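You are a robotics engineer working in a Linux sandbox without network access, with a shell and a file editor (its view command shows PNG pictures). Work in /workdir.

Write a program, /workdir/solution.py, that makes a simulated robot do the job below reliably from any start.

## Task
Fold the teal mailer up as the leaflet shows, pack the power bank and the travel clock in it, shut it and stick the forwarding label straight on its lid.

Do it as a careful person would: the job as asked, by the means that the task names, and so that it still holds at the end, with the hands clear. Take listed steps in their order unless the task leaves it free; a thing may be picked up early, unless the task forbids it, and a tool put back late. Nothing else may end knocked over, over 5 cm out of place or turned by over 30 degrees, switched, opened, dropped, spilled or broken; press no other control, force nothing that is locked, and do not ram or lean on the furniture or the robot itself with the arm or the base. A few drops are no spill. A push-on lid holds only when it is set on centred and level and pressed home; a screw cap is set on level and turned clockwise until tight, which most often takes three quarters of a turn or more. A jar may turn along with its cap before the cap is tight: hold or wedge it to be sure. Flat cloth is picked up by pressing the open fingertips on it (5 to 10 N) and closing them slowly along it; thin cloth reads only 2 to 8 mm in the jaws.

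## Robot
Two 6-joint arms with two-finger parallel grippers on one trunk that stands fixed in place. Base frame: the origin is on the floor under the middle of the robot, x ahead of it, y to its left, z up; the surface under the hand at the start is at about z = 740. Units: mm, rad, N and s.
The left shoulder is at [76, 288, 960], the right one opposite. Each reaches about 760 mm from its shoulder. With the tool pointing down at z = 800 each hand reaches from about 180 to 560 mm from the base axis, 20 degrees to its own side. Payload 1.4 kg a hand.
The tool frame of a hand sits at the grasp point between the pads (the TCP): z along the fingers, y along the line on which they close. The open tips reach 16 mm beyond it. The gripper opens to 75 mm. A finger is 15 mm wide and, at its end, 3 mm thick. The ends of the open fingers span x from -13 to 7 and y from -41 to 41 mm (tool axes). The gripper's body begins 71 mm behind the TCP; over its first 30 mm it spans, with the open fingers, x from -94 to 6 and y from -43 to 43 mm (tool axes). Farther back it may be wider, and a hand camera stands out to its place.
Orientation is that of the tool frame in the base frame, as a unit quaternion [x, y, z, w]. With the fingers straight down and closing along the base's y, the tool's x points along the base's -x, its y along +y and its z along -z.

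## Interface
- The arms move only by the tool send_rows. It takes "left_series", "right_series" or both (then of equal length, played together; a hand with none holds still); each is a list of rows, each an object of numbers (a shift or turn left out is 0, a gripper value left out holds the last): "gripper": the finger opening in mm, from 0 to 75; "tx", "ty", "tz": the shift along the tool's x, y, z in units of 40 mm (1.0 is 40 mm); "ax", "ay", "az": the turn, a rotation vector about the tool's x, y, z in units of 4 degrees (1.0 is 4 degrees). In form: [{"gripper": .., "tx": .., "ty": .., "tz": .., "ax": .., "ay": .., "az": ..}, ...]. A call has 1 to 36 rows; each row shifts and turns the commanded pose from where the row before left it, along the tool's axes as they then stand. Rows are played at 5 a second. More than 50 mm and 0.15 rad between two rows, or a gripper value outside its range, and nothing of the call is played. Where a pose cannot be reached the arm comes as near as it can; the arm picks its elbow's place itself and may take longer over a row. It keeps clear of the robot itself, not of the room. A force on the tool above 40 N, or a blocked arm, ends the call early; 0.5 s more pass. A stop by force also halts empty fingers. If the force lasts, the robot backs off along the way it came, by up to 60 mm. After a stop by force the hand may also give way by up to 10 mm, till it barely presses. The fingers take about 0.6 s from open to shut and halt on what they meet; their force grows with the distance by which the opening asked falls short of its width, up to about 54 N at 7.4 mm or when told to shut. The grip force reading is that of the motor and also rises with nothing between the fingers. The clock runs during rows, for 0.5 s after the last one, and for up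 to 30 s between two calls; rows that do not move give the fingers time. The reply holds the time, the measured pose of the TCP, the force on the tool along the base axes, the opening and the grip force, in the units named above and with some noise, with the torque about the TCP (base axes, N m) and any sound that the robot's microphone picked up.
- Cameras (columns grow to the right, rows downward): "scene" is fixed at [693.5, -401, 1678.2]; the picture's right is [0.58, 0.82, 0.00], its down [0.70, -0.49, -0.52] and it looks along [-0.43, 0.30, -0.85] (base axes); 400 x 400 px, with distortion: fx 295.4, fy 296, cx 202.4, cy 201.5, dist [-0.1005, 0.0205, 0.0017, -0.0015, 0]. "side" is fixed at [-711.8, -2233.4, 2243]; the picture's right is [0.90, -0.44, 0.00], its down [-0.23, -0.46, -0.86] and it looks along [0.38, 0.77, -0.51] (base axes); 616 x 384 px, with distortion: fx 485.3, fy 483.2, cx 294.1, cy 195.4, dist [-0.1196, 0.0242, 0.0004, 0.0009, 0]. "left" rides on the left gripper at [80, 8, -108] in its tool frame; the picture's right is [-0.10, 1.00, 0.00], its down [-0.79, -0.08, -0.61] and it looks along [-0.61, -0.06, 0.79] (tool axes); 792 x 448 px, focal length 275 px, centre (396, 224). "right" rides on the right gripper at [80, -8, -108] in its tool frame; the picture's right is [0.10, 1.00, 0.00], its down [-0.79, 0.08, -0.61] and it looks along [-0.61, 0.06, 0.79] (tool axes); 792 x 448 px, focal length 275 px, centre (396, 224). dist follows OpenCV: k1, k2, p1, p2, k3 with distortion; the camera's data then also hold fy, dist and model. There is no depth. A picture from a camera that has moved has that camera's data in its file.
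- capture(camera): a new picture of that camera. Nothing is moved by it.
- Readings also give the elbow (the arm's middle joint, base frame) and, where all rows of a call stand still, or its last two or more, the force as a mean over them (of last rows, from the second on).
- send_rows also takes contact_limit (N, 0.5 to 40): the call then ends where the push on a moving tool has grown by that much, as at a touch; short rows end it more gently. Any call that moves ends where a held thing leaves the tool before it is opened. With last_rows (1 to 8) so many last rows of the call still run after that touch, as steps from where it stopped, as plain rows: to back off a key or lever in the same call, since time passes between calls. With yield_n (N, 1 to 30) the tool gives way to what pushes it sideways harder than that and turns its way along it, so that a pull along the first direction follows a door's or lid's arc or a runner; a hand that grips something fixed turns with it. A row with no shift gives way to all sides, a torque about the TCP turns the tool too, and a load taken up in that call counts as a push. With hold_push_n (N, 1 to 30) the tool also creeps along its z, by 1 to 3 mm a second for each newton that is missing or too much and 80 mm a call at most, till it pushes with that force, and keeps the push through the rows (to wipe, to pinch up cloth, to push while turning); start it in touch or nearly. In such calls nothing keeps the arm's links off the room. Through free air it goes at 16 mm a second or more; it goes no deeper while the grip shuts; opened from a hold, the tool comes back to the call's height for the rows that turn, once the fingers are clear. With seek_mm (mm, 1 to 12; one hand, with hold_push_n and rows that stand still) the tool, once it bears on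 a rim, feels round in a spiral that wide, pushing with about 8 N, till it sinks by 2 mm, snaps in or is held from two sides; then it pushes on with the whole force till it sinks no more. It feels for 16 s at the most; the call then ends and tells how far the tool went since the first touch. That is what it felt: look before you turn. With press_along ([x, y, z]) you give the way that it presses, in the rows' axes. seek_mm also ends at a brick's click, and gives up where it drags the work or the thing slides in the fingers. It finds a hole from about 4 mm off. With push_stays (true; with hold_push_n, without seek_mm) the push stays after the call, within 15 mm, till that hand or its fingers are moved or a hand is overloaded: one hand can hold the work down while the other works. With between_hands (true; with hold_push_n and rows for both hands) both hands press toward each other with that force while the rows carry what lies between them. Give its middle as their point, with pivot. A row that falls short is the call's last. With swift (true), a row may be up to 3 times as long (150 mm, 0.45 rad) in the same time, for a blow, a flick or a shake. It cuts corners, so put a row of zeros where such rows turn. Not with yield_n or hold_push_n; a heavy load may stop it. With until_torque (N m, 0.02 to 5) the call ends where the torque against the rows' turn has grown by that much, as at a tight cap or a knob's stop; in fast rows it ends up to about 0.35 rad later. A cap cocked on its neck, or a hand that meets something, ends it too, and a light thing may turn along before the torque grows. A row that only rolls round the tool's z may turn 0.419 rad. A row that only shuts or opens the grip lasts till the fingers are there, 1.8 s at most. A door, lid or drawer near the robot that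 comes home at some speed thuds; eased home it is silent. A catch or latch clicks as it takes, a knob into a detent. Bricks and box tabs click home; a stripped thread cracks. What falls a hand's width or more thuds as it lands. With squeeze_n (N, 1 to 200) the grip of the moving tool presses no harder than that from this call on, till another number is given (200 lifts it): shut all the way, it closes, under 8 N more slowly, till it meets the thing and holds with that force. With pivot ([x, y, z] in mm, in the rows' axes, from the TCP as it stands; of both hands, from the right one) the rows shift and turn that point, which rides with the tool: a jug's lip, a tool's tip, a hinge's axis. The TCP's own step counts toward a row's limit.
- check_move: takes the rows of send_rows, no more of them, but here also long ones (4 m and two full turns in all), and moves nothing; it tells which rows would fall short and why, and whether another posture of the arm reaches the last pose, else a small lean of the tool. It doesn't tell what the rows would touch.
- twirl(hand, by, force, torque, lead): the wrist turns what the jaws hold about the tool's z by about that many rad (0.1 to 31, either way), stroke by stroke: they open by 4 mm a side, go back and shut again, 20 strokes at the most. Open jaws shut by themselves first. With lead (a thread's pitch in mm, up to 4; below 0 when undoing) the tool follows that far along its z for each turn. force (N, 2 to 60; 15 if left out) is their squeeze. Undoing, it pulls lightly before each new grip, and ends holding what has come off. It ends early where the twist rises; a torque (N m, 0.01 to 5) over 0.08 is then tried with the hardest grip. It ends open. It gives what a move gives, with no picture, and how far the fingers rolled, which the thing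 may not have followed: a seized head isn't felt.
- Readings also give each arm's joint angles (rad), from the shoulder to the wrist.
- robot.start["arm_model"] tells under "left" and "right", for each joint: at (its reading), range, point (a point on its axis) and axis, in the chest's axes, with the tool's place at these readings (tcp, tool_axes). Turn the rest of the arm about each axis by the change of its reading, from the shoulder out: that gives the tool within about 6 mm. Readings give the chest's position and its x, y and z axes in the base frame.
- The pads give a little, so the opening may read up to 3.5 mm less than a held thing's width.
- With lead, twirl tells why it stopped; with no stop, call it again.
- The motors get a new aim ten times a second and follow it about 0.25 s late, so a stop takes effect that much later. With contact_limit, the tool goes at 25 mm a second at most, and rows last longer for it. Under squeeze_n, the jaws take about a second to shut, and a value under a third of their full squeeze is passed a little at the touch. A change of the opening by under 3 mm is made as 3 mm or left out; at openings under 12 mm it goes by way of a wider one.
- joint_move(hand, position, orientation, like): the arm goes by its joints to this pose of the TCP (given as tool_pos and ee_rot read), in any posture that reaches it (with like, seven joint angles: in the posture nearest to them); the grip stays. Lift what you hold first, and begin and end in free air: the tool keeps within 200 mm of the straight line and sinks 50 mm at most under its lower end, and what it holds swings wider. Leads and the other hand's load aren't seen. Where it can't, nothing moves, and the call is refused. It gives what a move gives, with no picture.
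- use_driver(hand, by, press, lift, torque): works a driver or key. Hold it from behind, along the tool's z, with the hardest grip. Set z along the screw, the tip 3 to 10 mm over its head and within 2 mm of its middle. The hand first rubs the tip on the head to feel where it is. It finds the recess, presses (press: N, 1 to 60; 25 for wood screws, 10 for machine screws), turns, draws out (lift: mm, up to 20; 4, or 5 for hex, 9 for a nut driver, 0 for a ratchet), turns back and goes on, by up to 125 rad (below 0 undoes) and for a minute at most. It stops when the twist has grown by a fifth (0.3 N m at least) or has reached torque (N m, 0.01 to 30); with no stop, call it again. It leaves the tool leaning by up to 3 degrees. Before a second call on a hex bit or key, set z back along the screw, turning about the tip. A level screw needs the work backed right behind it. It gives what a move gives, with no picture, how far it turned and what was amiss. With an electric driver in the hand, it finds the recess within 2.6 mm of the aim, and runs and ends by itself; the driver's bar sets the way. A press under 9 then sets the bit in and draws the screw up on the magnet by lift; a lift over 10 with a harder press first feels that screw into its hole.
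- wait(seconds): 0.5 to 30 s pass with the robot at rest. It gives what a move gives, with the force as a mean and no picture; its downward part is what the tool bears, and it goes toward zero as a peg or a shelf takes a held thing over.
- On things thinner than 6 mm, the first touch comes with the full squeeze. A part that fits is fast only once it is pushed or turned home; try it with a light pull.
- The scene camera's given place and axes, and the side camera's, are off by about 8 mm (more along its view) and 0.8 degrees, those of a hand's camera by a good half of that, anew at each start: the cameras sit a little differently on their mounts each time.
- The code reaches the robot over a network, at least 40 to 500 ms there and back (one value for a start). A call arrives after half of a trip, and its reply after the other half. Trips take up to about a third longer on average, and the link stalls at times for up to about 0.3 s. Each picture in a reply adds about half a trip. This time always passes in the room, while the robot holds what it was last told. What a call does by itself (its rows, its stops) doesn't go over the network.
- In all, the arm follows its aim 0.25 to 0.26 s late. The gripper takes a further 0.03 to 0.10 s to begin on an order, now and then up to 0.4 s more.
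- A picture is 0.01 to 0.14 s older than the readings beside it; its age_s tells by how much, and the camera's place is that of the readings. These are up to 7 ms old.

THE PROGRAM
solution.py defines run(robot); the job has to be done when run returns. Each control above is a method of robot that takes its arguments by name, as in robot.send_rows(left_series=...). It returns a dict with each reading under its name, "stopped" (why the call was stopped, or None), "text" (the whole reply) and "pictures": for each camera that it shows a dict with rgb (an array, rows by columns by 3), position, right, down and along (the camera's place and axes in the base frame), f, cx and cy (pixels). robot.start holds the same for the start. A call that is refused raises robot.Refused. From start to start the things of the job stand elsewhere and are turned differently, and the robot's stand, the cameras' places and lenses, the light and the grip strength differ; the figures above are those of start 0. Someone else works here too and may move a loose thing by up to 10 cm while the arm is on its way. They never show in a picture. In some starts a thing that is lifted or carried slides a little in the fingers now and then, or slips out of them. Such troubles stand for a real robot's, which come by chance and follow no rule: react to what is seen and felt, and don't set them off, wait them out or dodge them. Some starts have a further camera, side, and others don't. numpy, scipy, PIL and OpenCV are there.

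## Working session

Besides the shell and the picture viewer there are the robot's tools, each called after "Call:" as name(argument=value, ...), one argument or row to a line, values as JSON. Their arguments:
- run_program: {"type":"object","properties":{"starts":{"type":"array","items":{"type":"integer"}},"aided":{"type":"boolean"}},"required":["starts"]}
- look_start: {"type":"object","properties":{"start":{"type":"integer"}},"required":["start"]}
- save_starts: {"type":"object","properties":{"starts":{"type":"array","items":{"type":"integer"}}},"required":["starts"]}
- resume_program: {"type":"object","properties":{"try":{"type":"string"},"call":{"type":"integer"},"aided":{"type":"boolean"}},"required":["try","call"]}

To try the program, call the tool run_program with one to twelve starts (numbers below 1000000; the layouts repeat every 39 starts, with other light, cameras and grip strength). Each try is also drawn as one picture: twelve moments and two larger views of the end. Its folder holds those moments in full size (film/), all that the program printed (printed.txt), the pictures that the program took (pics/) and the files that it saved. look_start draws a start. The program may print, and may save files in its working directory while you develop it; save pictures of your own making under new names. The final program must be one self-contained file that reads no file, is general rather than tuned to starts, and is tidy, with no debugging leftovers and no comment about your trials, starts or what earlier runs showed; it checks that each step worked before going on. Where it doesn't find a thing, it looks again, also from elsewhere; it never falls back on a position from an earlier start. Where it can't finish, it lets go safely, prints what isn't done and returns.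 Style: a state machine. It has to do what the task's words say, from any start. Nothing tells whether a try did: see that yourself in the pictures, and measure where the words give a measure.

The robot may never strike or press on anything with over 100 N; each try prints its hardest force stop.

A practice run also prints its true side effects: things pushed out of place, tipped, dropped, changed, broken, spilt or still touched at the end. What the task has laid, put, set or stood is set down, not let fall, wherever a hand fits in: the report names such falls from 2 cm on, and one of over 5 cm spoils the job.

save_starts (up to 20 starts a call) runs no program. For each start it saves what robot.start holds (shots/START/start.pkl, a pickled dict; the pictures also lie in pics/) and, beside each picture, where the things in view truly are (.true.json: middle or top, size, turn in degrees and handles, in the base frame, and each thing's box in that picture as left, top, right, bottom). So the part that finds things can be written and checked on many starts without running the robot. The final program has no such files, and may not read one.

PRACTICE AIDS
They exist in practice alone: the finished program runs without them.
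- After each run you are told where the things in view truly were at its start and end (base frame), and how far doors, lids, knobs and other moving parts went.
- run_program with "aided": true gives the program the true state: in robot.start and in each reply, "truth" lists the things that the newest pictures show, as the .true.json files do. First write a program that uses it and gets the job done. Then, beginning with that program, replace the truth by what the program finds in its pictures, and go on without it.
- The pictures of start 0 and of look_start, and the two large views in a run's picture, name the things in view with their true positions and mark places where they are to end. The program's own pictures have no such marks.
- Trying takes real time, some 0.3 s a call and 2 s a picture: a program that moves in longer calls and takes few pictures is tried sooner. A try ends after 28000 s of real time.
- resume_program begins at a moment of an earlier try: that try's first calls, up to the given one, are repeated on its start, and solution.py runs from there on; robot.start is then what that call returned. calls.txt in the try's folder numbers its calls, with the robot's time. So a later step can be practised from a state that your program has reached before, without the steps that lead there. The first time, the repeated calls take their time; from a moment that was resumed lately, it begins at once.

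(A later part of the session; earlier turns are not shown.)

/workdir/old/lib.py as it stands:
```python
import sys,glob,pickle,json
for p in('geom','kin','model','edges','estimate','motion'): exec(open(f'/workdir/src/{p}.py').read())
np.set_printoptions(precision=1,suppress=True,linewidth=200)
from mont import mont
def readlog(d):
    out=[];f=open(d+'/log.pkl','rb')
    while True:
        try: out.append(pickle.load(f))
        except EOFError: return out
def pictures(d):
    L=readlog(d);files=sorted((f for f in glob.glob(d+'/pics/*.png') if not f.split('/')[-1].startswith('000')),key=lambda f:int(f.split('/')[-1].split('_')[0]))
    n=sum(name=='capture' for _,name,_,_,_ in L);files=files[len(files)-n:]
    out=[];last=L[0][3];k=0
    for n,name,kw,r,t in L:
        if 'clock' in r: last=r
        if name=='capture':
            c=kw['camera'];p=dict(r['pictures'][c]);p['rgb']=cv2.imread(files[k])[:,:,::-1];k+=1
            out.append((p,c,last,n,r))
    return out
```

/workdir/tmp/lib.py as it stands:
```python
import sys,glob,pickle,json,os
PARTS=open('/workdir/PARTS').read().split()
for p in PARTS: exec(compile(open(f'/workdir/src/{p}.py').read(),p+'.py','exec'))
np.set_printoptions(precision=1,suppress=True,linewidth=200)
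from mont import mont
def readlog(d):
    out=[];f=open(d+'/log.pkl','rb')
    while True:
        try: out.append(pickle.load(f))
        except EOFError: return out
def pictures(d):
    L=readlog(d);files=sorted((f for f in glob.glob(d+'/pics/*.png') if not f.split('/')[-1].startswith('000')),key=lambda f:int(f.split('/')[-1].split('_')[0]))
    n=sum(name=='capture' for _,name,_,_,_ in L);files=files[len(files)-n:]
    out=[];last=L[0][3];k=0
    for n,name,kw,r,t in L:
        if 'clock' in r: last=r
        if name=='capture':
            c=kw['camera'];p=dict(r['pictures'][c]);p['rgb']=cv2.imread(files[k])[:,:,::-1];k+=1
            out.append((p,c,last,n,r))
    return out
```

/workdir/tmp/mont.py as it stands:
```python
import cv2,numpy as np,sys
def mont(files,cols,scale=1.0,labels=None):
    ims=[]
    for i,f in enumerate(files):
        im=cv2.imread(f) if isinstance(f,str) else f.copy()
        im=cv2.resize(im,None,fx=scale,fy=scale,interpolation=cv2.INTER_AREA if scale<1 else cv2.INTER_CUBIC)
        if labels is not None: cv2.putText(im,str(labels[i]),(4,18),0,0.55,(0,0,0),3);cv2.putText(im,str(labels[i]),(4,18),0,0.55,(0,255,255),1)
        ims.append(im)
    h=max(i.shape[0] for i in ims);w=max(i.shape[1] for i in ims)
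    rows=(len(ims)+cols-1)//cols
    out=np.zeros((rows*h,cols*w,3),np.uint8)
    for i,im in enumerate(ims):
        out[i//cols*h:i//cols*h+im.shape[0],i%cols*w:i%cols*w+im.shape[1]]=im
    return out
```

```bash
cd /workdir; grep -n "def shut_stroke" -A75 src/strokes.py | head -130; cat src/repertoire.py; cat src/dev.py
```

```text
# ---------------------------------------------------------------- the folds: strokes, holds and stations

class Fold:
    """Strokes for one piece of work, holds for the other hand, stations (hand, x, y, yaw), and the room that will do."""

    def __init__(self, works, holds, *stations, ample=9.0, hands=HANDS):
        self.works, self.holds, self.stations, self.ample, self.hands = works, holds, stations, ample, hands


def station(end, x, y, yaw):
    """A station for the right hand at the R end, or its mirror image for the left hand at the L end."""
    return ('right', x, y, yaw) if end == 'R' else ('left', x, -y, -180 - yaw)


BOTH, ROUND = (1, -1), range(0, 360, 30)
FLAT = ['floor'] + [name + end for name in ('outer', 'top', 'inner') for end in SIGN]
FIRST_EAR, FLAT_PLACE = 'front_earL', (400, -40, -119)
UPRIGHT = 88.5

DRAGS = [Family(press_stroke(BLANK.names, push=6.0), x=[x], y=[y], facing=ROUND, lean=(5, 20))
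         for x, y in ((-180, 0), (-120, 0), (-45, 0), (45, 0), (120, 0), (180, 0), (0, -20), (-40, 90), (40, 90), (-45, 175), (45, 175), (0, 245))]
FLAP_HOLD = [Family(press_stroke(FLAT, opening=50.0, push=10.0), x=(80, 120), y=[0], facing=ROUND, lean=(10, 25))]
FRONT_CLAMP = [Family(clamp_stroke('front', 7.0, UPRIGHT), side=BOTH, lean=(0, 15, 30, 42), along=(-40, -22, 22, 40))]
SIDE_CLAMP = {end: [Family(clamp_stroke('outer' + end, 9.0), side=BOTH, lean=(15, 30, 45, 55), along=(-20, 0, 20))] for end in SIGN}
TRAY_CLAMP = FRONT_CLAMP + SIDE_CLAMP['R'] + SIDE_CLAMP['L']

RAISE_EAR = Fold([Family(pinch_stroke(FIRST_EAR), side=BOTH, lean=(0, 10, 20), along=[78])], [], ('left', *FLAT_PLACE))
RAISE_FRONT = Fold([Family(wall_stroke(FIRST_EAR, 104, 52), side=[1], lean=[40], along=[98], slope=[45], middle=[0], last=[0])],
                   FLAP_HOLD, ('left', *FLAT_PLACE))
FOLD_FRONT = Fold([Family(flap_stroke('front'), side=BOTH, lean=(20, 30, 40, 50), along=(-50, -25, 25, 50))], [], ('right', *FLAT_PLACE), ample=7)
RAISE_BACK, FOLD_BACK = (Fold([Family(wall_stroke('back_ear' + end, *angles, aloft=True), side=[-s], lean=range(-38, -13, 6), along=[100 * s],
                                      slope=[50], middle=[0], last=[-25]) for end, s in SIGN.items()],
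                              FRONT_CLAMP, ('right', 430, 10, -123), ample=4.5) for angles in ((108, 52), (156, 92)))
NUDGE = Fold([Family(nudge_stroke(end), lean=(20, 35, 50, 60), slope=(50, 65, 80, 90), twist=ROUND) for end in SIGN], FRONT_CLAMP,
             *(station(end, 420, 20, yaw) for end in SIGN for yaw in (-90, -120)), ample=6)
FOLD_EAR, FLATTEN, ROLL, CURL = {}, {}, {}, {}
for END, S in SIGN.items():
    FOLD_EAR['back_ear' + END] = Fold(
        [Family(poke_stroke('back_ear' + END, 160, sink=0.5), up=[S], along=(76 * S, 82 * S), lean=(35, 45, 55),
                twist=S * np.array([90, 120, 270, 300]), first=(-20, -5, 10), last=(15, 30))], FRONT_CLAMP, station(END, 420, 20, -122), ample=4.5)
    FOLD_EAR['front_ear' + END] = Fold(
        [Family(poke_stroke('front_ear' + END, 156), up=BOTH, along=[-90 * S], lean=(20, 32, 45, 58), twist=ROUND,
                first=(-35, -20, -5), last=(15, 30, 45))], FRONT_CLAMP, station(END, 420, 20, -106))
    FLATTEN[END] = Fold([Family(flatten_stroke('wing' + END), side=BOTH, lean=range(-45, 46, 15), along=[185 * S], slope=(0, 20, 40))],
                        FRONT_CLAMP, station(END, 420, 20, -90), station(END, 420, 20, -122))
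    ROLL[END] = Fold([Family(roll_stroke(END), side=BOTH, lean=(10, 20, 30), along=(-15, 0, 15))], FRONT_CLAMP, station(END, 420, 20, -90))
    CURL[END] = Fold([Family(curl_stroke('wing' + END), side=BOTH, lean=(-50, -35, -20, 0, 20, 35, 50), along=[165 * S],
                             first=(-35, -20, 0), last=(0, 12))], SIDE_CLAMP['L' if END == 'R' else 'R'], station(END, 430, 0, -130), ample=4.5)
BEND_TUCK = Fold([Family(tuck_stroke(), side=BOTH, lean=range(-45, 46, 15), along=(-25, 0, 25), slope=(3, 15, 30), back=(10, 20, 30, 40))],
                 TRAY_CLAMP, station('L', 430, 10, -133), station('R', 430, 10, -133))
SHUTTING_PLACE = 'right', 420, -30, -130
SHUT = Fold([Family(close_stroke(), side=BOTH, lean=range(-30, 31, 15), along=(-25, 0, 25))], [], SHUTTING_PLACE)
PRESS_LID = Fold([Family(press_stroke(BLANK.names, WALL, 40.0, 12.0), x=[0], y=[-38], facing=ROUND, lean=(0, 15, 30))], [], SHUTTING_PLACE)

SLOT, PACKING_PLACE, PACKING_LEANS = 28.5, ('right', 420, 20, -92), (30, 35)
LEVEL_GRIP = dict(facing=BOTH, tilt=(0, 5, -5), skew=(0, 10, -10), along=[0])
ANY_GRIP = dict(facing=BOTH, lean=(-10, 10, 25, 35, 45, 52), tilt=(0, 5, -5, 10, -10), skew=range(-27, 28, 9), along=(0, 15, -15))
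PARKING = np.array(list(itertools.product(range(290, 531, 40), range(-520, -279, 30), [TABLE_Z])))

LABEL_HOLD = 'side', 'lean', 'along'
LABEL_GRIP = dict(side=BOTH, lean=range(-60, 61, 10), slope=(25, 35, 45, 55, 62, 68, 73), along=(42, -42))
PIN, *DABS = ([Family(press_stroke(BLANK.names, WALL), x=[LABEL_PLACE[0, 3] + x], y=[LABEL_PLACE[1, 3] + y], facing=ROUND, lean=(0, 15, 30, 45))]
              for x, y in ((0, 12), (0, -24), (-40, -24), (40, -24), (40, 24), (-40, 24)))


import pickle, time, sys, os, warnings, traceback
np.set_printoptions(precision=1, suppress=True, linewidth=200)
DEV = open('dev.txt', 'w')
G = globals()

class Log:
    def __init__(s, robot, n=0):
        s.robot = robot; s.start = robot.start; s.Refused = robot.Refused; s.n = n; s.truth = {}
        s.f = open('log.pkl', 'wb'); s.dump('start', {}, robot.start)
    def dump(s, name, kw, r):
        r = dict(r); r['pictures'] = {c: {k: v for k, v in p.items() if k != 'rgb'} for c, p in r.get('pictures', {}).items()}
        s.now = {t['name']: t for t in r.get('truth', [])}; s.truth.update(s.now); s.clock = r.get('clock', getattr(s, 'clock', 0))
        pickle.dump((s.n, name, kw, r, time.time()), s.f); s.f.flush()
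        for l in r.get('text', '').split('\n'):
            if 'short' in l or 'stopped' in l or 'hear' in l or 'left the' in l: print('   !!', s.n, l[:150], file=DEV, flush=True)
    def __getattr__(s, name):
        def call(**kw):
            s.n += 1
            r = getattr(s.robot, name)(**kw); s.dump(name, kw, r); return r
        return call

SHORT = {'teal mailer ' + k: v for k, v in {'front wall': 'front', 'back wall': 'back', 'lid': 'lid', 'tuck flap': 'tuck', **{f'{a} {b}': c + d for a, d in (('left', 'L'), ('right', 'R')) for b, c in (('front ear', 'front_ear'), ('back ear', 'back_ear'), ('lid wing', 'wing'), ('outer wall', 'outer'), ('wall top', 'top'), ('inner wall', 'inner'))}}.items()}
def mailer(now):
    m, t = now.get('teal mailer'), now.get('teal mailer inside top')
    return m or (t and dict(t, tilt=t.get('tilt', 0), centre=[round(v) for v in t['centre'] - rot_z(t['yaw']) @ (0, 4, 2)])) or {}
def brief(k): return k.replace('ront', '').replace('ack', '').replace('_ear', 'e').replace('uter', '').replace('nner', '').replace('top', 't').replace('ing', '')
def true_angles(log): return {SHORT[n]: t['now'] for n, t in log.now.items() if n in SHORT}
def registry():
    out = {}
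    def walk(key, v):
        if isinstance(v, Family): out.setdefault(key, v)
        elif isinstance(v, Fold): walk(key + ('w',), v.works)
        elif isinstance(v, list): [walk(key + (i,), x) for i, x in enumerate(v)]
        elif isinstance(v, dict): [walk(key + (i,), x) for i, x in v.items()]
    for k, v in list(G.items()):
        if k.isupper() and k != 'G': walk((k,), v)
    return out
class Saver(pickle.Pickler):
    def persistent_id(s, o):
        if isinstance(o, Family): return next((('f', k) for k, v in registry().items() if v is o), ('none',))
        if isinstance(o, Fold): return next((('F', k, i) for k, v in list(G.items()) if k.isupper() and k != 'G' for i, x in (v.items() if isinstance(v, dict) else [(None, v)]) if x is o), ('none',))
        if isinstance(o, Log): return ('robot',)
        if isinstance(o, type) and G.get(o.__name__) is o: return ('g', o.__name__)
class Loader(pickle.Unpickler):
    def persistent_load(s, p): return (G[p[1]] if p[2] is None else G[p[1]][p[2]]) if p[0] == 'F' else registry()[p[1]] if p[0] == 'f' else G[p[1]] if p[0] == 'g' else s.robot if p[0] == 'robot' else None
def text(st): return st.hand[0] + ' ' + ' '.join(f'{k}={v[0]:.0f}' for k, v in st.values.items()) + f' m={st.margin:.0f}' if st else '-'

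class Dev(Job):
    SPY = False
    def say(s, *a): print(s.rig.robot.n, *a, file=DEV, flush=True)
    def save(s, name=None):
        log = s.rig.robot; d = {k: v for k, v in s.__dict__.items() if k != 'troubles' and not callable(v)}; s.rig.__dict__.pop('play', None)
        Saver(open(f'ck_{name or log.n}.pkl', 'wb')).dump((log.n, log.truth, d))
    @classmethod
    def load(cls, robot, path):
        log = Log(robot); L = Loader(open(path, 'rb')); L.robot = log; log.n, log.truth, d = L.load()
        s = cls.__new__(cls); s.__dict__.update(d); [s.__dict__.setdefault(k, None) for k in ('latest', 'staged')]; s.planner.__dict__.setdefault('failures', Counter()); s.rig.__dict__.setdefault('clicks', 0); s.planner.__dict__.setdefault('outposts', {}); [a.__dict__.setdefault('astray', False) for a in s.arms.values()]; [a.read(robot.start) for a in s.arms.values() if not hasattr(a, 'friction') and setattr(a, 'friction', a.model.friction(a.q))]; s.troubles = Setback, robot.Refused; return s
    def step(s, state):
        s.state = state; s.save(); s.say('==', state.name, f'cpu {time.process_time():.0f} clock {s.rig.robot.clock:.0f}')
        if state.name in STOP or s.visits[State.RECOVER] >= PATIENCE and state is State.RECOVER: return State.DONE
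        def wrapped(f):
            def g():
                try: return f()
                except s.troubles as e:
                    s.say('XX', e, ' '.join(f'{x.name}:{x.lineno}' for x in traceback.extract_tb(e.__traceback__)[1:] if x.name not in ('g', 'call'))); s.spy('at trouble', force=True); raise
            return g
        name = state.name.lower(); setattr(s, name, wrapped(getattr(s, name)))
        try: return Job.step(s, state)
        finally: delattr(s, name)
    def status(s):
        log = s.rig.robot; m = mailer(log.now); t = true_angles(log); b = s.belief; out = f'{b.place}'
        if m: out += f" d{np.r_[b.place[:2] - m['centre'][:2], wrap(b.place[2] - m['yaw'])].round()}" + (f" TILT {m['tilt']}" if m['tilt'] > 2 else '') + (f" t{b.mean[b.PLACE][2:5] - (741.4, 0, 0)}" if np.abs(b.mean[b.PLACE][3:5]).max() > .9 else '')
        for k in BLANK.names:
            done = k[-1] in s.rolled and k[:4] != 'wing' and abs(t.get(k, 90) - 90) < 12 and abs(b.angle(k) - 90) < 12
            if (abs(b.angle(k)) > 5 or abs(t.get(k, 0)) > 5) and not done: out += f' {brief(k)}={b.angle(k):.0f}' + '?' * int(b.doubt(k) > 3) + (f'({t[k]:.0f})' if k in t and abs(t[k] - b.angle(k)) > 3 else '')
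        return out
    def spy(s, tag, hand=None, force=False):
        if (s.SPY is True or s.state.name in (s.SPY or ()) or force) and 'truth' in s.rig.robot.start:
            log = s.rig.robot; log.capture(camera='scene'); m = mailer(log.now)
            s.say('  spy', tag, *([apply(inverse(s.belief.box()) @ s.arms[hand].tool, TIP_END), 'w', s.arms[hand].width, 'F', s.belief.box()[:3, :3].T @ s.arms[hand].force] if hand else []), m.get('centre'), m.get('yaw'), m.get('tilt'),
                  ' '.join(f'{brief(k)}={v:.0f}' for k, v in sorted(true_angles(log).items()) if abs(v) > 5.5 and not (k[-1] in s.rolled and k[:4] != 'wing')), s.true_label() if 'LABEL' in s.state.name else '')
    def learn(s, shots, *a, **k):
        f = s.belief.interpret; keep = []
        s.belief.interpret = lambda *a: keep.append(f(*a)) or keep[0]
        try: ok = Job.learn(s, shots, *a, **k)
        finally: del s.belief.interpret
        a = np.concatenate([e.agreement() for e in keep[0][2]])
        s.say('  look', shots[0].hand[0], len(a), f'{a.mean():.2f}' if len(a) else '', s.status() if ok else 'NO'); return ok
    def choose(s, *a):
        st = Job.choose(s, *a); s.say(' stroke', text(st)); return st
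    def grasp(s, *a):
        st = Job.grasp(s, *a); s.say(' grasp', text(st[1])); return st
    def take(s, hold):
        if not hold.same(s.hold): s.say(' take', text(hold))
        Job.take(s, hold)
    def carry(s, place, *a):
        b = s.belief.place; Job.carry(s, place, *a); s.say(' carry', b, place, s.belief.place)
    def drag(s, place):
        s.say(' drag', s.belief.place, place); Job.drag(s, place)
    def leg(s, stroke, name, *a, **k):
        Job.leg(s, stroke, name, *a, **k)
        if name not in ('near', 'leave'): s.spy(name, stroke.hand)
    def press(s, stroke, name, **k):
        Job.press(s, stroke, name, **k); s.spy(name, stroke.hand)
    def watch(s, hand):
        play = s.rig.play
        def spied(*a, **k):
            r = play(*a, **k); s.spy(str(k), hand); return r
        s.rig.play = spied
    def follow(s, stroke, name, *a, **k):
        o = Job.follow(s, stroke, name, *a, **k); s.spy(f'{name} o{s.belief.box()[:3, :3].T @ o}', stroke.hand); return o
    def spot(s, thing, shots):
        ok = Job.spot(s, thing, shots); T = s.rig.robot.truth.get(thing.name)
        if len(shots) == 1: s.say('  spot', thing.name, *([thing.pose[:2, 3], round(heading(thing.pose[:3, 0]))] if ok else ['NO']), *([T['centre'], T['yaw']] if T else []))
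        return ok
    def inside(s, item, shot):
        ok = Job.inside(s, item, shot); s.say('  inside', item.name, len(s.packed.get(item.name, [])), s.packed[item.name].mean(0) if ok else ''); return ok
    def see_label(s, *a):
        e = Job.see_label(s, *a)
        s.say('  label', *([] if e is None else [e[:2, 3], round(heading(e[:3, 0]), 1)]), 'true', s.true_label()); return e
    def true_label(s):
        log = s.rig.robot; l, m = log.now.get('forwarding label'), mailer(log.now)
        return f"{apply(inverse(frame(rot_z(m['yaw']), m['centre'])), l['centre'])} {wrap(2 * (l['yaw'] - m['yaw'])) / 2}" if l and m else ''
    def chart(s, shots):
        Job.chart(s, shots); T = s.rig.robot.truth
        for t in s.items + [s.label]: s.say('  thing', t.name, *([] if t.pose is None else [t.pose[:2, 3], round(heading(t.pose[:3, 0]))]), *([T[t.name]['centre'], T[t.name]['yaw']] if t.name in T else []))
        s.say('  ground', np.polyval(s.planner.ground.near, [-400, 400]), np.polyval(s.planner.ground.right, [400, 650]))

STOP, RESUME, PATIENCE = [], None, 0
def print(*a, file=None, **k):
    if file: __import__('builtins').print(*a, file=file, **k)
def trial(job): job.run()
def run(robot):
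    try:
        job = Dev.load(robot, RESUME) if RESUME else Dev(Log(robot))
        trial(job); job.say('end', f'cpu {time.process_time():.0f} clock {job.rig.robot.clock:.0f}')
    except Exception: print(''.join(l for l in traceback.format_exc().splitlines(True) if not l.strip().startswith(('~', '^')))[-1200:], file=DEV, flush=True)
```

```bash
cd /workdir; grep -n "def close_stroke" -B1 -A42 src/strokes.py; sed -n 1,75p src/strokes.py; grep -n "SHUT" runs/125_start67/dev.txt; awk '/== SHUT/{f=1} f' runs/125_start67/dev.txt | head -70 | cut -c1-230
```

```text
311-
312:def close_stroke(bend=117.0, radius=37.0, behind=50.0):
313-    """One finger bends the tuck in and the other lowers the lid, till the tuck is behind the front wall; then it presses."""
314-    chord = radius * cos(bend) + CARD / 2 * sin(bend) + behind, radius * sin(bend) + CARD / 2 * (1 - cos(bend))
315-    span, pitch = np.hypot(*chord), np.degrees(np.arctan2(*chord))
316-
317-    def build(shape, side, lean, along):
318-        def leg(lids, tucks, pitches, opening, place, finger, inward=0.0, down=0.0, back=0.0):
319-            lids, tucks = np.broadcast_arrays(np.asarray(lids, float), np.asarray(tucks, float))
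320-            both, opening = BLANK.changed(shape, lid=lids, tuck=tucks), np.asarray(opening, float)
321-            R, crease = across(side, lean, -90 - np.asarray(pitches)), BLANK.crease('tuck', both)
322-            poses = crease @ placed(R, vectors(place[0], along, place[1]), fingertip(lean, finger * side * opening / 2))
323-            way = rotate(crease[..., :3, :3], vectors(-np.asarray(inward), 0, down))
324-            return Leg(backed(poses, back), opening, both, fingertip(lean), ('lid', 'tuck'), 1.0, way)
325-
326-        def on_tuck(lids, tucks, gap=CARD / 2, **rest):
327-            tucks = np.asarray(tucks, float)
328-            place = radius * cos(tucks) + gap * sin(tucks), radius * sin(tucks) - gap * cos(tucks)
329-            opening = span + 0.45 * (bend - np.maximum(tucks, 92))
330-            return leg(lids, tucks, np.interp(tucks, [45, 100], [0, pitch]), opening, place, -1, **rest)
331-
332-        def on_lid(lids, pitches, opening, **rest):
333-            return leg(lids, 90.0, pitches, opening, (-behind, -CARD / 2), 1, **rest)
334-        lid, tuck = shape[BLANK.index['lid']], shape[BLANK.index['tuck']]
335-        return 0.05 * np.abs(lean) + 0.05 * np.abs(along), {
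336-            'near': on_tuck(lid, [tuck, tuck], np.array([14, 10]), back=[50, 0]),
337-            'over': on_tuck(lid + np.linspace(0, 12, 5), np.linspace(tuck, 96, 5), inward=[0, 1.5, 3.5, 5, 5], down=[0, 0.5, 0.5, 0, -0.5]),
338-            'shut': on_tuck(lid + 14, [(96 + bend) / 2, bend], inward=4.5),
339-            'swing': on_tuck(np.linspace(lid + 14, 50, 4)[1:], np.full(3, bend), inward=[4, 3.5, 3], down=1.2),
340-            'lower': on_tuck([56, 63, 69], np.full(3, bend), inward=3, down=1.2),
341-            'press': on_lid([71, 74, 82, 92, 92], [58, 72, 80, 80, 80], [span, span + 6, 72, 72, 72], inward=[1.5, 0, 0, 0, 0], down=[3, 3.5, 4, 5, 8]),
342-            'leave': on_lid([90, 90], 80, 72, back=[12, 70])}
343-    return build
344-
345-
346-LABEL = np.array([35.0, 50.0])
347-LABEL_BITE, OVERHANG = 17.0, 24.0
348-LID_TOP, FEEDER_TOP = WALL + CARD / 2, TABLE_Z + 75
349-LABEL_PLACE = frame(rot_z(-90), (17.0, 1.0, LID_TOP))
350-
351-
352-def label_grip(side, lean, slope, place):
353-    return placed(across(side, lean, slope - 90), place, fingertip(lean))
354-


# ---------------------------------------------------------------- strokes
#
# Most strokes are laid out in a crease's frame: x out along the unfolded panel, y along the crease, z the way
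# it folds. The fingers close across the crease. 'side' is the end of the crease that the camera faces, 'lean'
# tilts the hand toward its camera, 'roll' tilts it the way the panel folds.

LYING = 25.0


def length_of(name):
    return {'outer': WALL, 'front': FRONT_END - FLOOR_Y, 'tuck': TUCK_END - TUCK_Y}.get(name.rstrip('RL'), 50.6)


def side_panels(end):
    return [name + end for name in ('outer', 'top', 'inner', 'front_ear', 'back_ear')]


def across(side, lean, roll):
    return rot_y(-roll) @ pointing(-UP, vectors(0, side, 0)) @ rot_y(-lean)


def fingertip(lean, offset=0.0):
    """The tool point that touches first when the hand leans; offset picks a finger."""
    return vectors(np.clip(0.4 * lean, -4, 4), offset, 16)


def pinch_stroke(name, push=12.0, gap=6.0):
    """One fingertip bears on the card behind a crease and slides up to it; the other rolls the flap up by its edge."""
    length, touches = length_of(name), (name, BLANK.names[BLANK.parent[BLANK.index[name]]])

    def build(shape, side, lean, along):
        crease, start = BLANK.crease(name, shape), shape[BLANK.index[name]]
        caught = length * sin(start) + CARD / 2

        def leg(rolls, heights, opening, press=0.0, inward=0.0, free=0.0):
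            rolls, span = np.asarray(rolls, float), np.maximum(opening, length - 2)
            angles = np.degrees(np.arcsin(np.minimum((span * sin(rolls) + caught * cos(rolls)) / length, 0.95)))
            inner = length * cos(angles) + caught * sin(rolls) - (span - free) * cos(rolls)
            poses = crease @ placed(across(side, lean, rolls), vectors(inner, along, heights), fingertip(lean, -side * span / 2))
            return Leg(poses, opening, BLANK.changed(shape, **{name: angles}), fingertip(lean, -side * 28), touches,
                       push * np.asarray(press), -UP - inward * crease[:3, 0])
        rolls = np.array([0, 3, 7, 11, 15, 19, 24, 30, 36, 42]) * (1 - start / 80)
        return 0.05 * np.abs(lean - 10), {
            'near': leg(-2.4, [55, 9], WIDE, free=gap),
            'press': leg(-2.4, [5, 1, -2, -2, 0, 0, 0], WIDE, [0, 0, 0, 0, 0.3, 0.65, 1], free=gap),
            'shut': leg([-2.4], 0, WIDE - gap - 3, 1, 0.15),
            'roll': leg(rolls, 0, np.maximum(63 - 3 * np.arange(10), 45), 1, 0.15),
            'open': leg([20, 13], 0, np.array([55, WIDE]), 0.7, free=np.array([0, gap])),
            'leave': leg([13, 8], [25, 60], WIDE, free=gap)}
    return build


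def press_stroke(touches, height=0.0, opening=0.0, push=8.0):
    """The fingertips press down on level card."""
    def build(shape, x, y, facing, lean):
        def leg(heights, press=0.0):
            poses = placed(rot_z(facing) @ across(1, lean, 0), vectors(x, y, height + heights), fingertip(lean))
            return Leg(poses, opening, shape, fingertip(lean), touches, press)
        return 0.04 * np.abs(lean - 10), {
            'near': leg(np.array([50, 10])),
            'press': leg(np.array([4, 1, -1, -1, 0, 0, 0, 0]), push * np.array([0, 0, 0, 0.15, 0.3, 0.55, 0.8, 1]))}
    return build


def held(name, lean, side, along, depth, angles):
    """The tool's frame, in a crease's frame, with a flap between its fingers."""
    reach = length_of(name) - depth
    return placed(across(side, lean, angles - 90), vectors(reach * cos(angles), along, reach * sin(angles)), fingertip(lean))


def bite_legs(name, shape, side, lean, along, slope, gaps=None):
    """The fingers come down a slope, one under a raised flap and one over it, and shut. Also gives their depth.

187:670 == SHUT cpu 119 clock 1752
203:745 == SHUT cpu 123 clock 1911
670 == SHUT cpu 119 clock 1752
674  stroke r side=-1 lean=30 along=-25 m=10
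676   look r 201 0.92 [ 432.     9.  -128.3] d[ -1. -12.  -3.] f=87 b=89 lid=-5 tuck=55 wR=89 wL=89
691   spy over o[-11.2  -2.2  14. ] [ 20.6  36.7 152.1] w 60.2 F [-1.6  2.5  1.2] [434.0, 21.0, 741.0] -125.0 0 b=91 tuck=94 wL=90 wR=88 
697   spy shut o[-6.2  0.9  7.3] [ 20.6  31.3 136.1] w 49.0 F [ 4.1 -3.6  1.8] [429.0, 25.0, 741.0] -125.0 0 b=91 lid=6 tuck=122 wL=90 wR=88 
707   spy swing o[ -1.4 -22.    0.1] [ 19.7  -6.8 101.8] w 49.0 F [-4.7  3.   2.8] [415.0, 45.0, 741.0] -129.0 0 b=91 f=90 lid=10 tuck=126 wL=90 wR=88 
717   spy lower o[  3.8  -9.3 -19.6] [ 19.  -16.3  87.9] w 49.6 F [ 2.7 -5.2 14. ] [411.0, 45.0, 744.0] -130.0 3 b=90 f=90 lid=33 tuck=122 wL=90 wR=88 
   !! 728 stopped in row 4 (right hand): the held thing left the tool; the commanded pose is now the measured one
   !! 730 stopped in row 4 (right hand): the held thing left the tool; the commanded pose is now the measured one
731 XX something holds the right hand back shut:2833 follow:3106 follow:2188
732   spy at trouble [416.0, 45.0, 758.0] -128.0 17 b=88 f=90 lid=49 tuck=82 wL=90 wR=88 
732 == RECOVER cpu 121 clock 1884
745   look l 316 0.83 [ 429.     0.9 -114.3] d[  3. -21.  -3.] f=88 b=89 lid=90? tuck=90?(76) wR=89? wL=89?
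745   look r 242 0.82 [ 429.6    7.2 -114.1] d[  4. -15.  -3.] f=88 b=89 lid=86 tuck=88(76) wR=89? wL=89?
745   look l 358 0.67 [ 428.7    3.7 -113.7] d[  3. -18.  -3.] f=88 b=89 lid=86 tuck=88(76) wR=89? wL=66(90)
745   look r 215 0.77 [ 428.4    7.1 -113.4] d[  2. -15.  -2.] f=88 b=89 lid=86 tuck=88(76) wR=89? wL=66(90)
745 == SHUT cpu 123 clock 1911
745 == PEEL_LABEL cpu 123 clock 1911
750   spot forwarding label [494.8 295. ] -172 [481.0, 314.0, 815.0] -80.0
767 == LAY_LABEL cpu 125 clock 1969
767  stroke l slope=30 side=-1 lean=0 along=42 m=22
774   look r 195 0.06 NO
774   look r 136 0.10 NO
774   look r 53 0.48 NO
774   label [-6.4 -4.5] -1.5 true [-131.8   16.4  120. ] -5.0
779  stroke r x=17 y=13 facing=300 lean=15 m=9
779  take r x=17 y=13 facing=300 lean=15 m=9
781   look r 160 0.01 NO
781   look r 113 0.04 NO
781   look r 56 0.76 [ 359.8 -102.6 -130.7] d[-36.  19. -32.] f=88 b=89 lid=86?(28) tuck=88?(78) wR=89? wL=66?(90)
781 XX the mailer has moved lay_label:2908 take:3090 take:2230 approach:2212
782   spy at trouble [396.0, -122.0, 741.0] -99.0 0 b=90 f=90 lid=28 tuck=78 wL=90 wR=88 [-133.1    3.2   63. ] -10.0
782 == RECOVER cpu 128 clock 2006
793   look r 170 0.14 NO
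793   look r 174 0.19 NO
793   look r 311 0.41 NO
793   look r 284 0.10 NO
793   look r 258 0.22 NO
793   look r 276 0.64 NO
793 XX the mailer does not look as it should recover:2976
794   spy at trouble [396.0, -122.0, 741.0] -99.0 0 b=90 f=90 lid=28 tuck=78 wL=90 wR=88 
794 == RECOVER cpu 130 clock 2042
801   look r 165 0.14 NO
801   look r 172 0.19 NO
801   look r 313 0.74 [ 390.2 -136.3 -101.6] d[ -6. -14.  -3.] f=88 b=89 lid=86?(28) tuck=88?(78) wR=89? wL=66?(90) tL=78
801   look r 316 0.63 [ 391.  -133.2 -101.7] d[ -5. -11.  -3.] f=88 b=89 lid=89(28) tuck=90(78) wR=72(88) wL=66?(90)
801 == LAY_LABEL cpu 132 clock 2063
801 XX the left hand has no room for its stroke lay_label:2895 choose:3085 choose:2202
802   spy at trouble [396.0, -122.0, 741.0] -99.0 0 b=90 f=90 lid=28 tuck=78 wL=90 wR=88 [-416.  -288.6  185. ] -78.0
802 == RECOVER cpu 132 clock 2063
809   look r 309 0.75 [ 390.  -135.7 -101.6] d[ -6. -14.  -3.] f=88 b=89 lid=89?(28) tuck=90?(78) wR=72?(88) wL=66?(90)
809   look r 281 0.65 [ 390.6 -132.9 -101.7] d[ -5. -11.  -3.] f=88 b=89 lid=89(28) tuck=90?(78) wR=72(88) wL=66?(90)
809 == LAY_LABEL cpu 132 clock 2083
809 XX the left hand has no room for its stroke lay_label:2895 choose:3085 choose:2202
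810   spy at trouble [396.0, -122.0, 741.0] -99.0 0 b=90 f=90 lid=28 tuck=78 wL=90 wR=88 [-416.1 -287.6  186. ] -78.0
810 == RECOVER cpu 132 clock 2083
817   look r 306 0.74 [ 390.3 -135.6 -101.6] d[ -6. -14.  -3.] f=88 b=89 lid=89?(28) tuck=90?(78) wR=72?(88) wL=66?(90) tL=78
817   look r 281 0.65 [ 391.1 -133.2 -101.9] d[ -5. -11.  -3.] f=88 b=89 lid=87(28) tuck=90?(78) wR=71(88) wL=66?(90)
817 == LAY_LABEL cpu 133 clock 2103
817 XX the left hand has no room for its stroke lay_label:2895 choose:3085 choose:2202
818   spy at trouble [396.0, -122.0, 741.0] -99.0 0 b=90 f=90 lid=28 tuck=78 wL=90 wR=88 [-416.1 -287.6  186. ] -77.0
818 == RECOVER cpu 133 clock 2103
825   look r 307 0.74 [ 389.9 -135.1 -101.4] d[ -6. -13.  -2.] f=88 b=89 lid=87?(28) tuck=90?(78) wR=71?(88) wL=66?(90) tL=78
825   look r 286 0.65 [ 391.4 -133.  -101.8] d[ -5. -11.  -3.] f=89 b=89 lid=90(28) tuck=91?(78) wR=72(88) wL=66?(90) tL=78
825 == LAY_LABEL cpu 134 clock 2122
825 XX the left hand has no room for its stroke lay_label:2895 choose:3085 choose:2202
826   spy at trouble [396.0, -122.0, 741.0] -99.0 0 b=90 f=90 lid=28 tuck=78 wL=90 wR=88 [-416.3 -286.7  186. ] -77.0
826 == RECOVER cpu 134 clock 2122
826 end cpu 134 clock 2122
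```

```bash
cd /workdir; cat pics.py | head -40; ls runs/125_start67/pics | tail -80 | tr '\n' ' '; cat tmp/ck.py; cat tmp/rd.py
```

```text
import sys,glob,cv2
sys.path.insert(0,'/workdir/tmp')
from mont import mont
import argparse
a=argparse.ArgumentParser();a.add_argument('-d',default='');a.add_argument('-c',default='');a.add_argument('-n',type=int,default=6);a.add_argument('-s',type=float,default=0.8);a.add_argument('-k',type=int,default=2);a.add_argument('-f',default='');a.add_argument('--crop',default='');a.add_argument('--film',action='store_true')
a=a.parse_args()
d=sorted(glob.glob('/workdir/runs/'+a.d+'*'))[-1]
fs=sorted(glob.glob(d+('/film/*.png' if a.film else '/pics/*'+a.c+'*.png')),key=lambda f:(len(f.split('/')[-1].split('_')[0]),f))
if a.f: fs=[f for f in fs if f.split('/')[-1].split('_')[0].lstrip('0') in a.f.split(',')]
else: fs=fs[-a.n:]
ims=[cv2.imread(f) for f in fs]
if a.crop: x0,y0,x1,y1=map(int,a.crop.split(','));ims=[i[y0:y1,x0:x1] for i in ims]
cv2.imwrite('/workdir/tmp/a.png',mont(ims,a.k,a.s,[f.split('/')[-1][:-4] for f in fs]));print(d,[f.split('/')[-1] for f in fs])
713_right.json 713_right.png 729_right.json 729_right.png 732_right.json 732_right.png 738_right.json 738_right.png 753_scene.json 753_scene.png 759_scene.json 759_scene.png 769_scene.json 769_scene.png 779_scene.json 779_scene.png 794_scene.json 794_scene.png 800_left.json 800_left.png 801_right.json 801_right.png 803_left.json 803_left.png 804_right.json 804_right.png 806_left.json 806_left.png 807_right.json 807_right.png 812_left.json 812_left.png 818_left.json 818_left.png 837_right.json 837_right.png 844_right.json 844_right.png 845_scene.json 845_scene.png 852_right.json 852_right.png 854_right.json 854_right.png 856_right.json 856_right.png 857_scene.json 857_scene.png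 860_right.json 860_right.png 862_right.json 862_right.png 864_right.json 864_right.png 865_scene.json 865_scene.png 868_right.json 868_right.png 870_right.json 870_right.png 872_right.json 872_right.png 873_scene.json 873_scene.png 876_right.json 876_right.png 878_right.json 878_right.png 880_right.json 880_right.png 881_scene.json 881_scene.png 884_right.json 884_right.png 886_right.json 886_right.png 888_right.json 888_right.png 889_scene.json 889_scene.png from lib import *
_d=os.getcwd(); os.chdir('/workdir/tmp'); exec(compile(open('/workdir/src/dev.py').read(),'dev.py','exec')); os.chdir(_d)
def loadck(run,call):
    d=glob.glob(f'/workdir/runs/{run}*')[0]; L=Loader(open(f'{d}/ck_{call}.pkl','rb')); L.robot=None; n,truth,dd=L.load()
    j=Job.__new__(Job); j.__dict__.update(dd); j.truth=truth; j.dir=d; j.planner.__dict__.setdefault("outposts",{}); [a.__dict__.setdefault("astray",False) for a in j.arms.values()]; return j
def shots_of(j,d=None,first=0,last=9999):
    out={}
    for p,c,r,n,rr in pictures(d or j.dir):
        if c in HANDS and first<=n<=last:
            for a in j.arms.values(): a.read(r); a.resync()
            s=Shot(j.arms[c],j.arms[c].q,[a.balls[0] for a in j.arms.values()],cv2.GaussianBlur(np.ascontiguousarray(p['rgb']),(0,0),.7)); s.truth={t['name']:t for t in rr.get('truth',[])}; out[n]=s
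    return out
from builtins import print
from lib import *
d=glob.glob(f'/workdir/runs/{sys.argv[1]}*')[0]; a,b=map(int,sys.argv[2:4])
for n,name,kw,r,t in readlog(d):
    if a<=n<=b and name=='send_rows':
        for h in HANDS:
            if h+'_series' in kw:
                rows=kw[h+'_series']; sh=40*np.array([[x['tx'],x['ty'],x['tz']] for x in rows])
                print(n,h[0],len(rows),'sum',sh.sum(0),'pos',np.array(r[h+'_tool_pos']),'F',np.array(r[h+'_contact_force']),'w',r[h+'_grip_width'],{k:v for k,v in kw.items() if 'series' not in k})
```

```bash
cd /workdir; python3 pics.py -d 125_start67 -f 794,804,807,837,845,852 -k 2 -s 0.9
```

```text
/workdir/runs/125_start67 ['794_scene.png', '804_right.png', '807_right.png', '837_right.png', '845_scene.png', '852_right.png']
```

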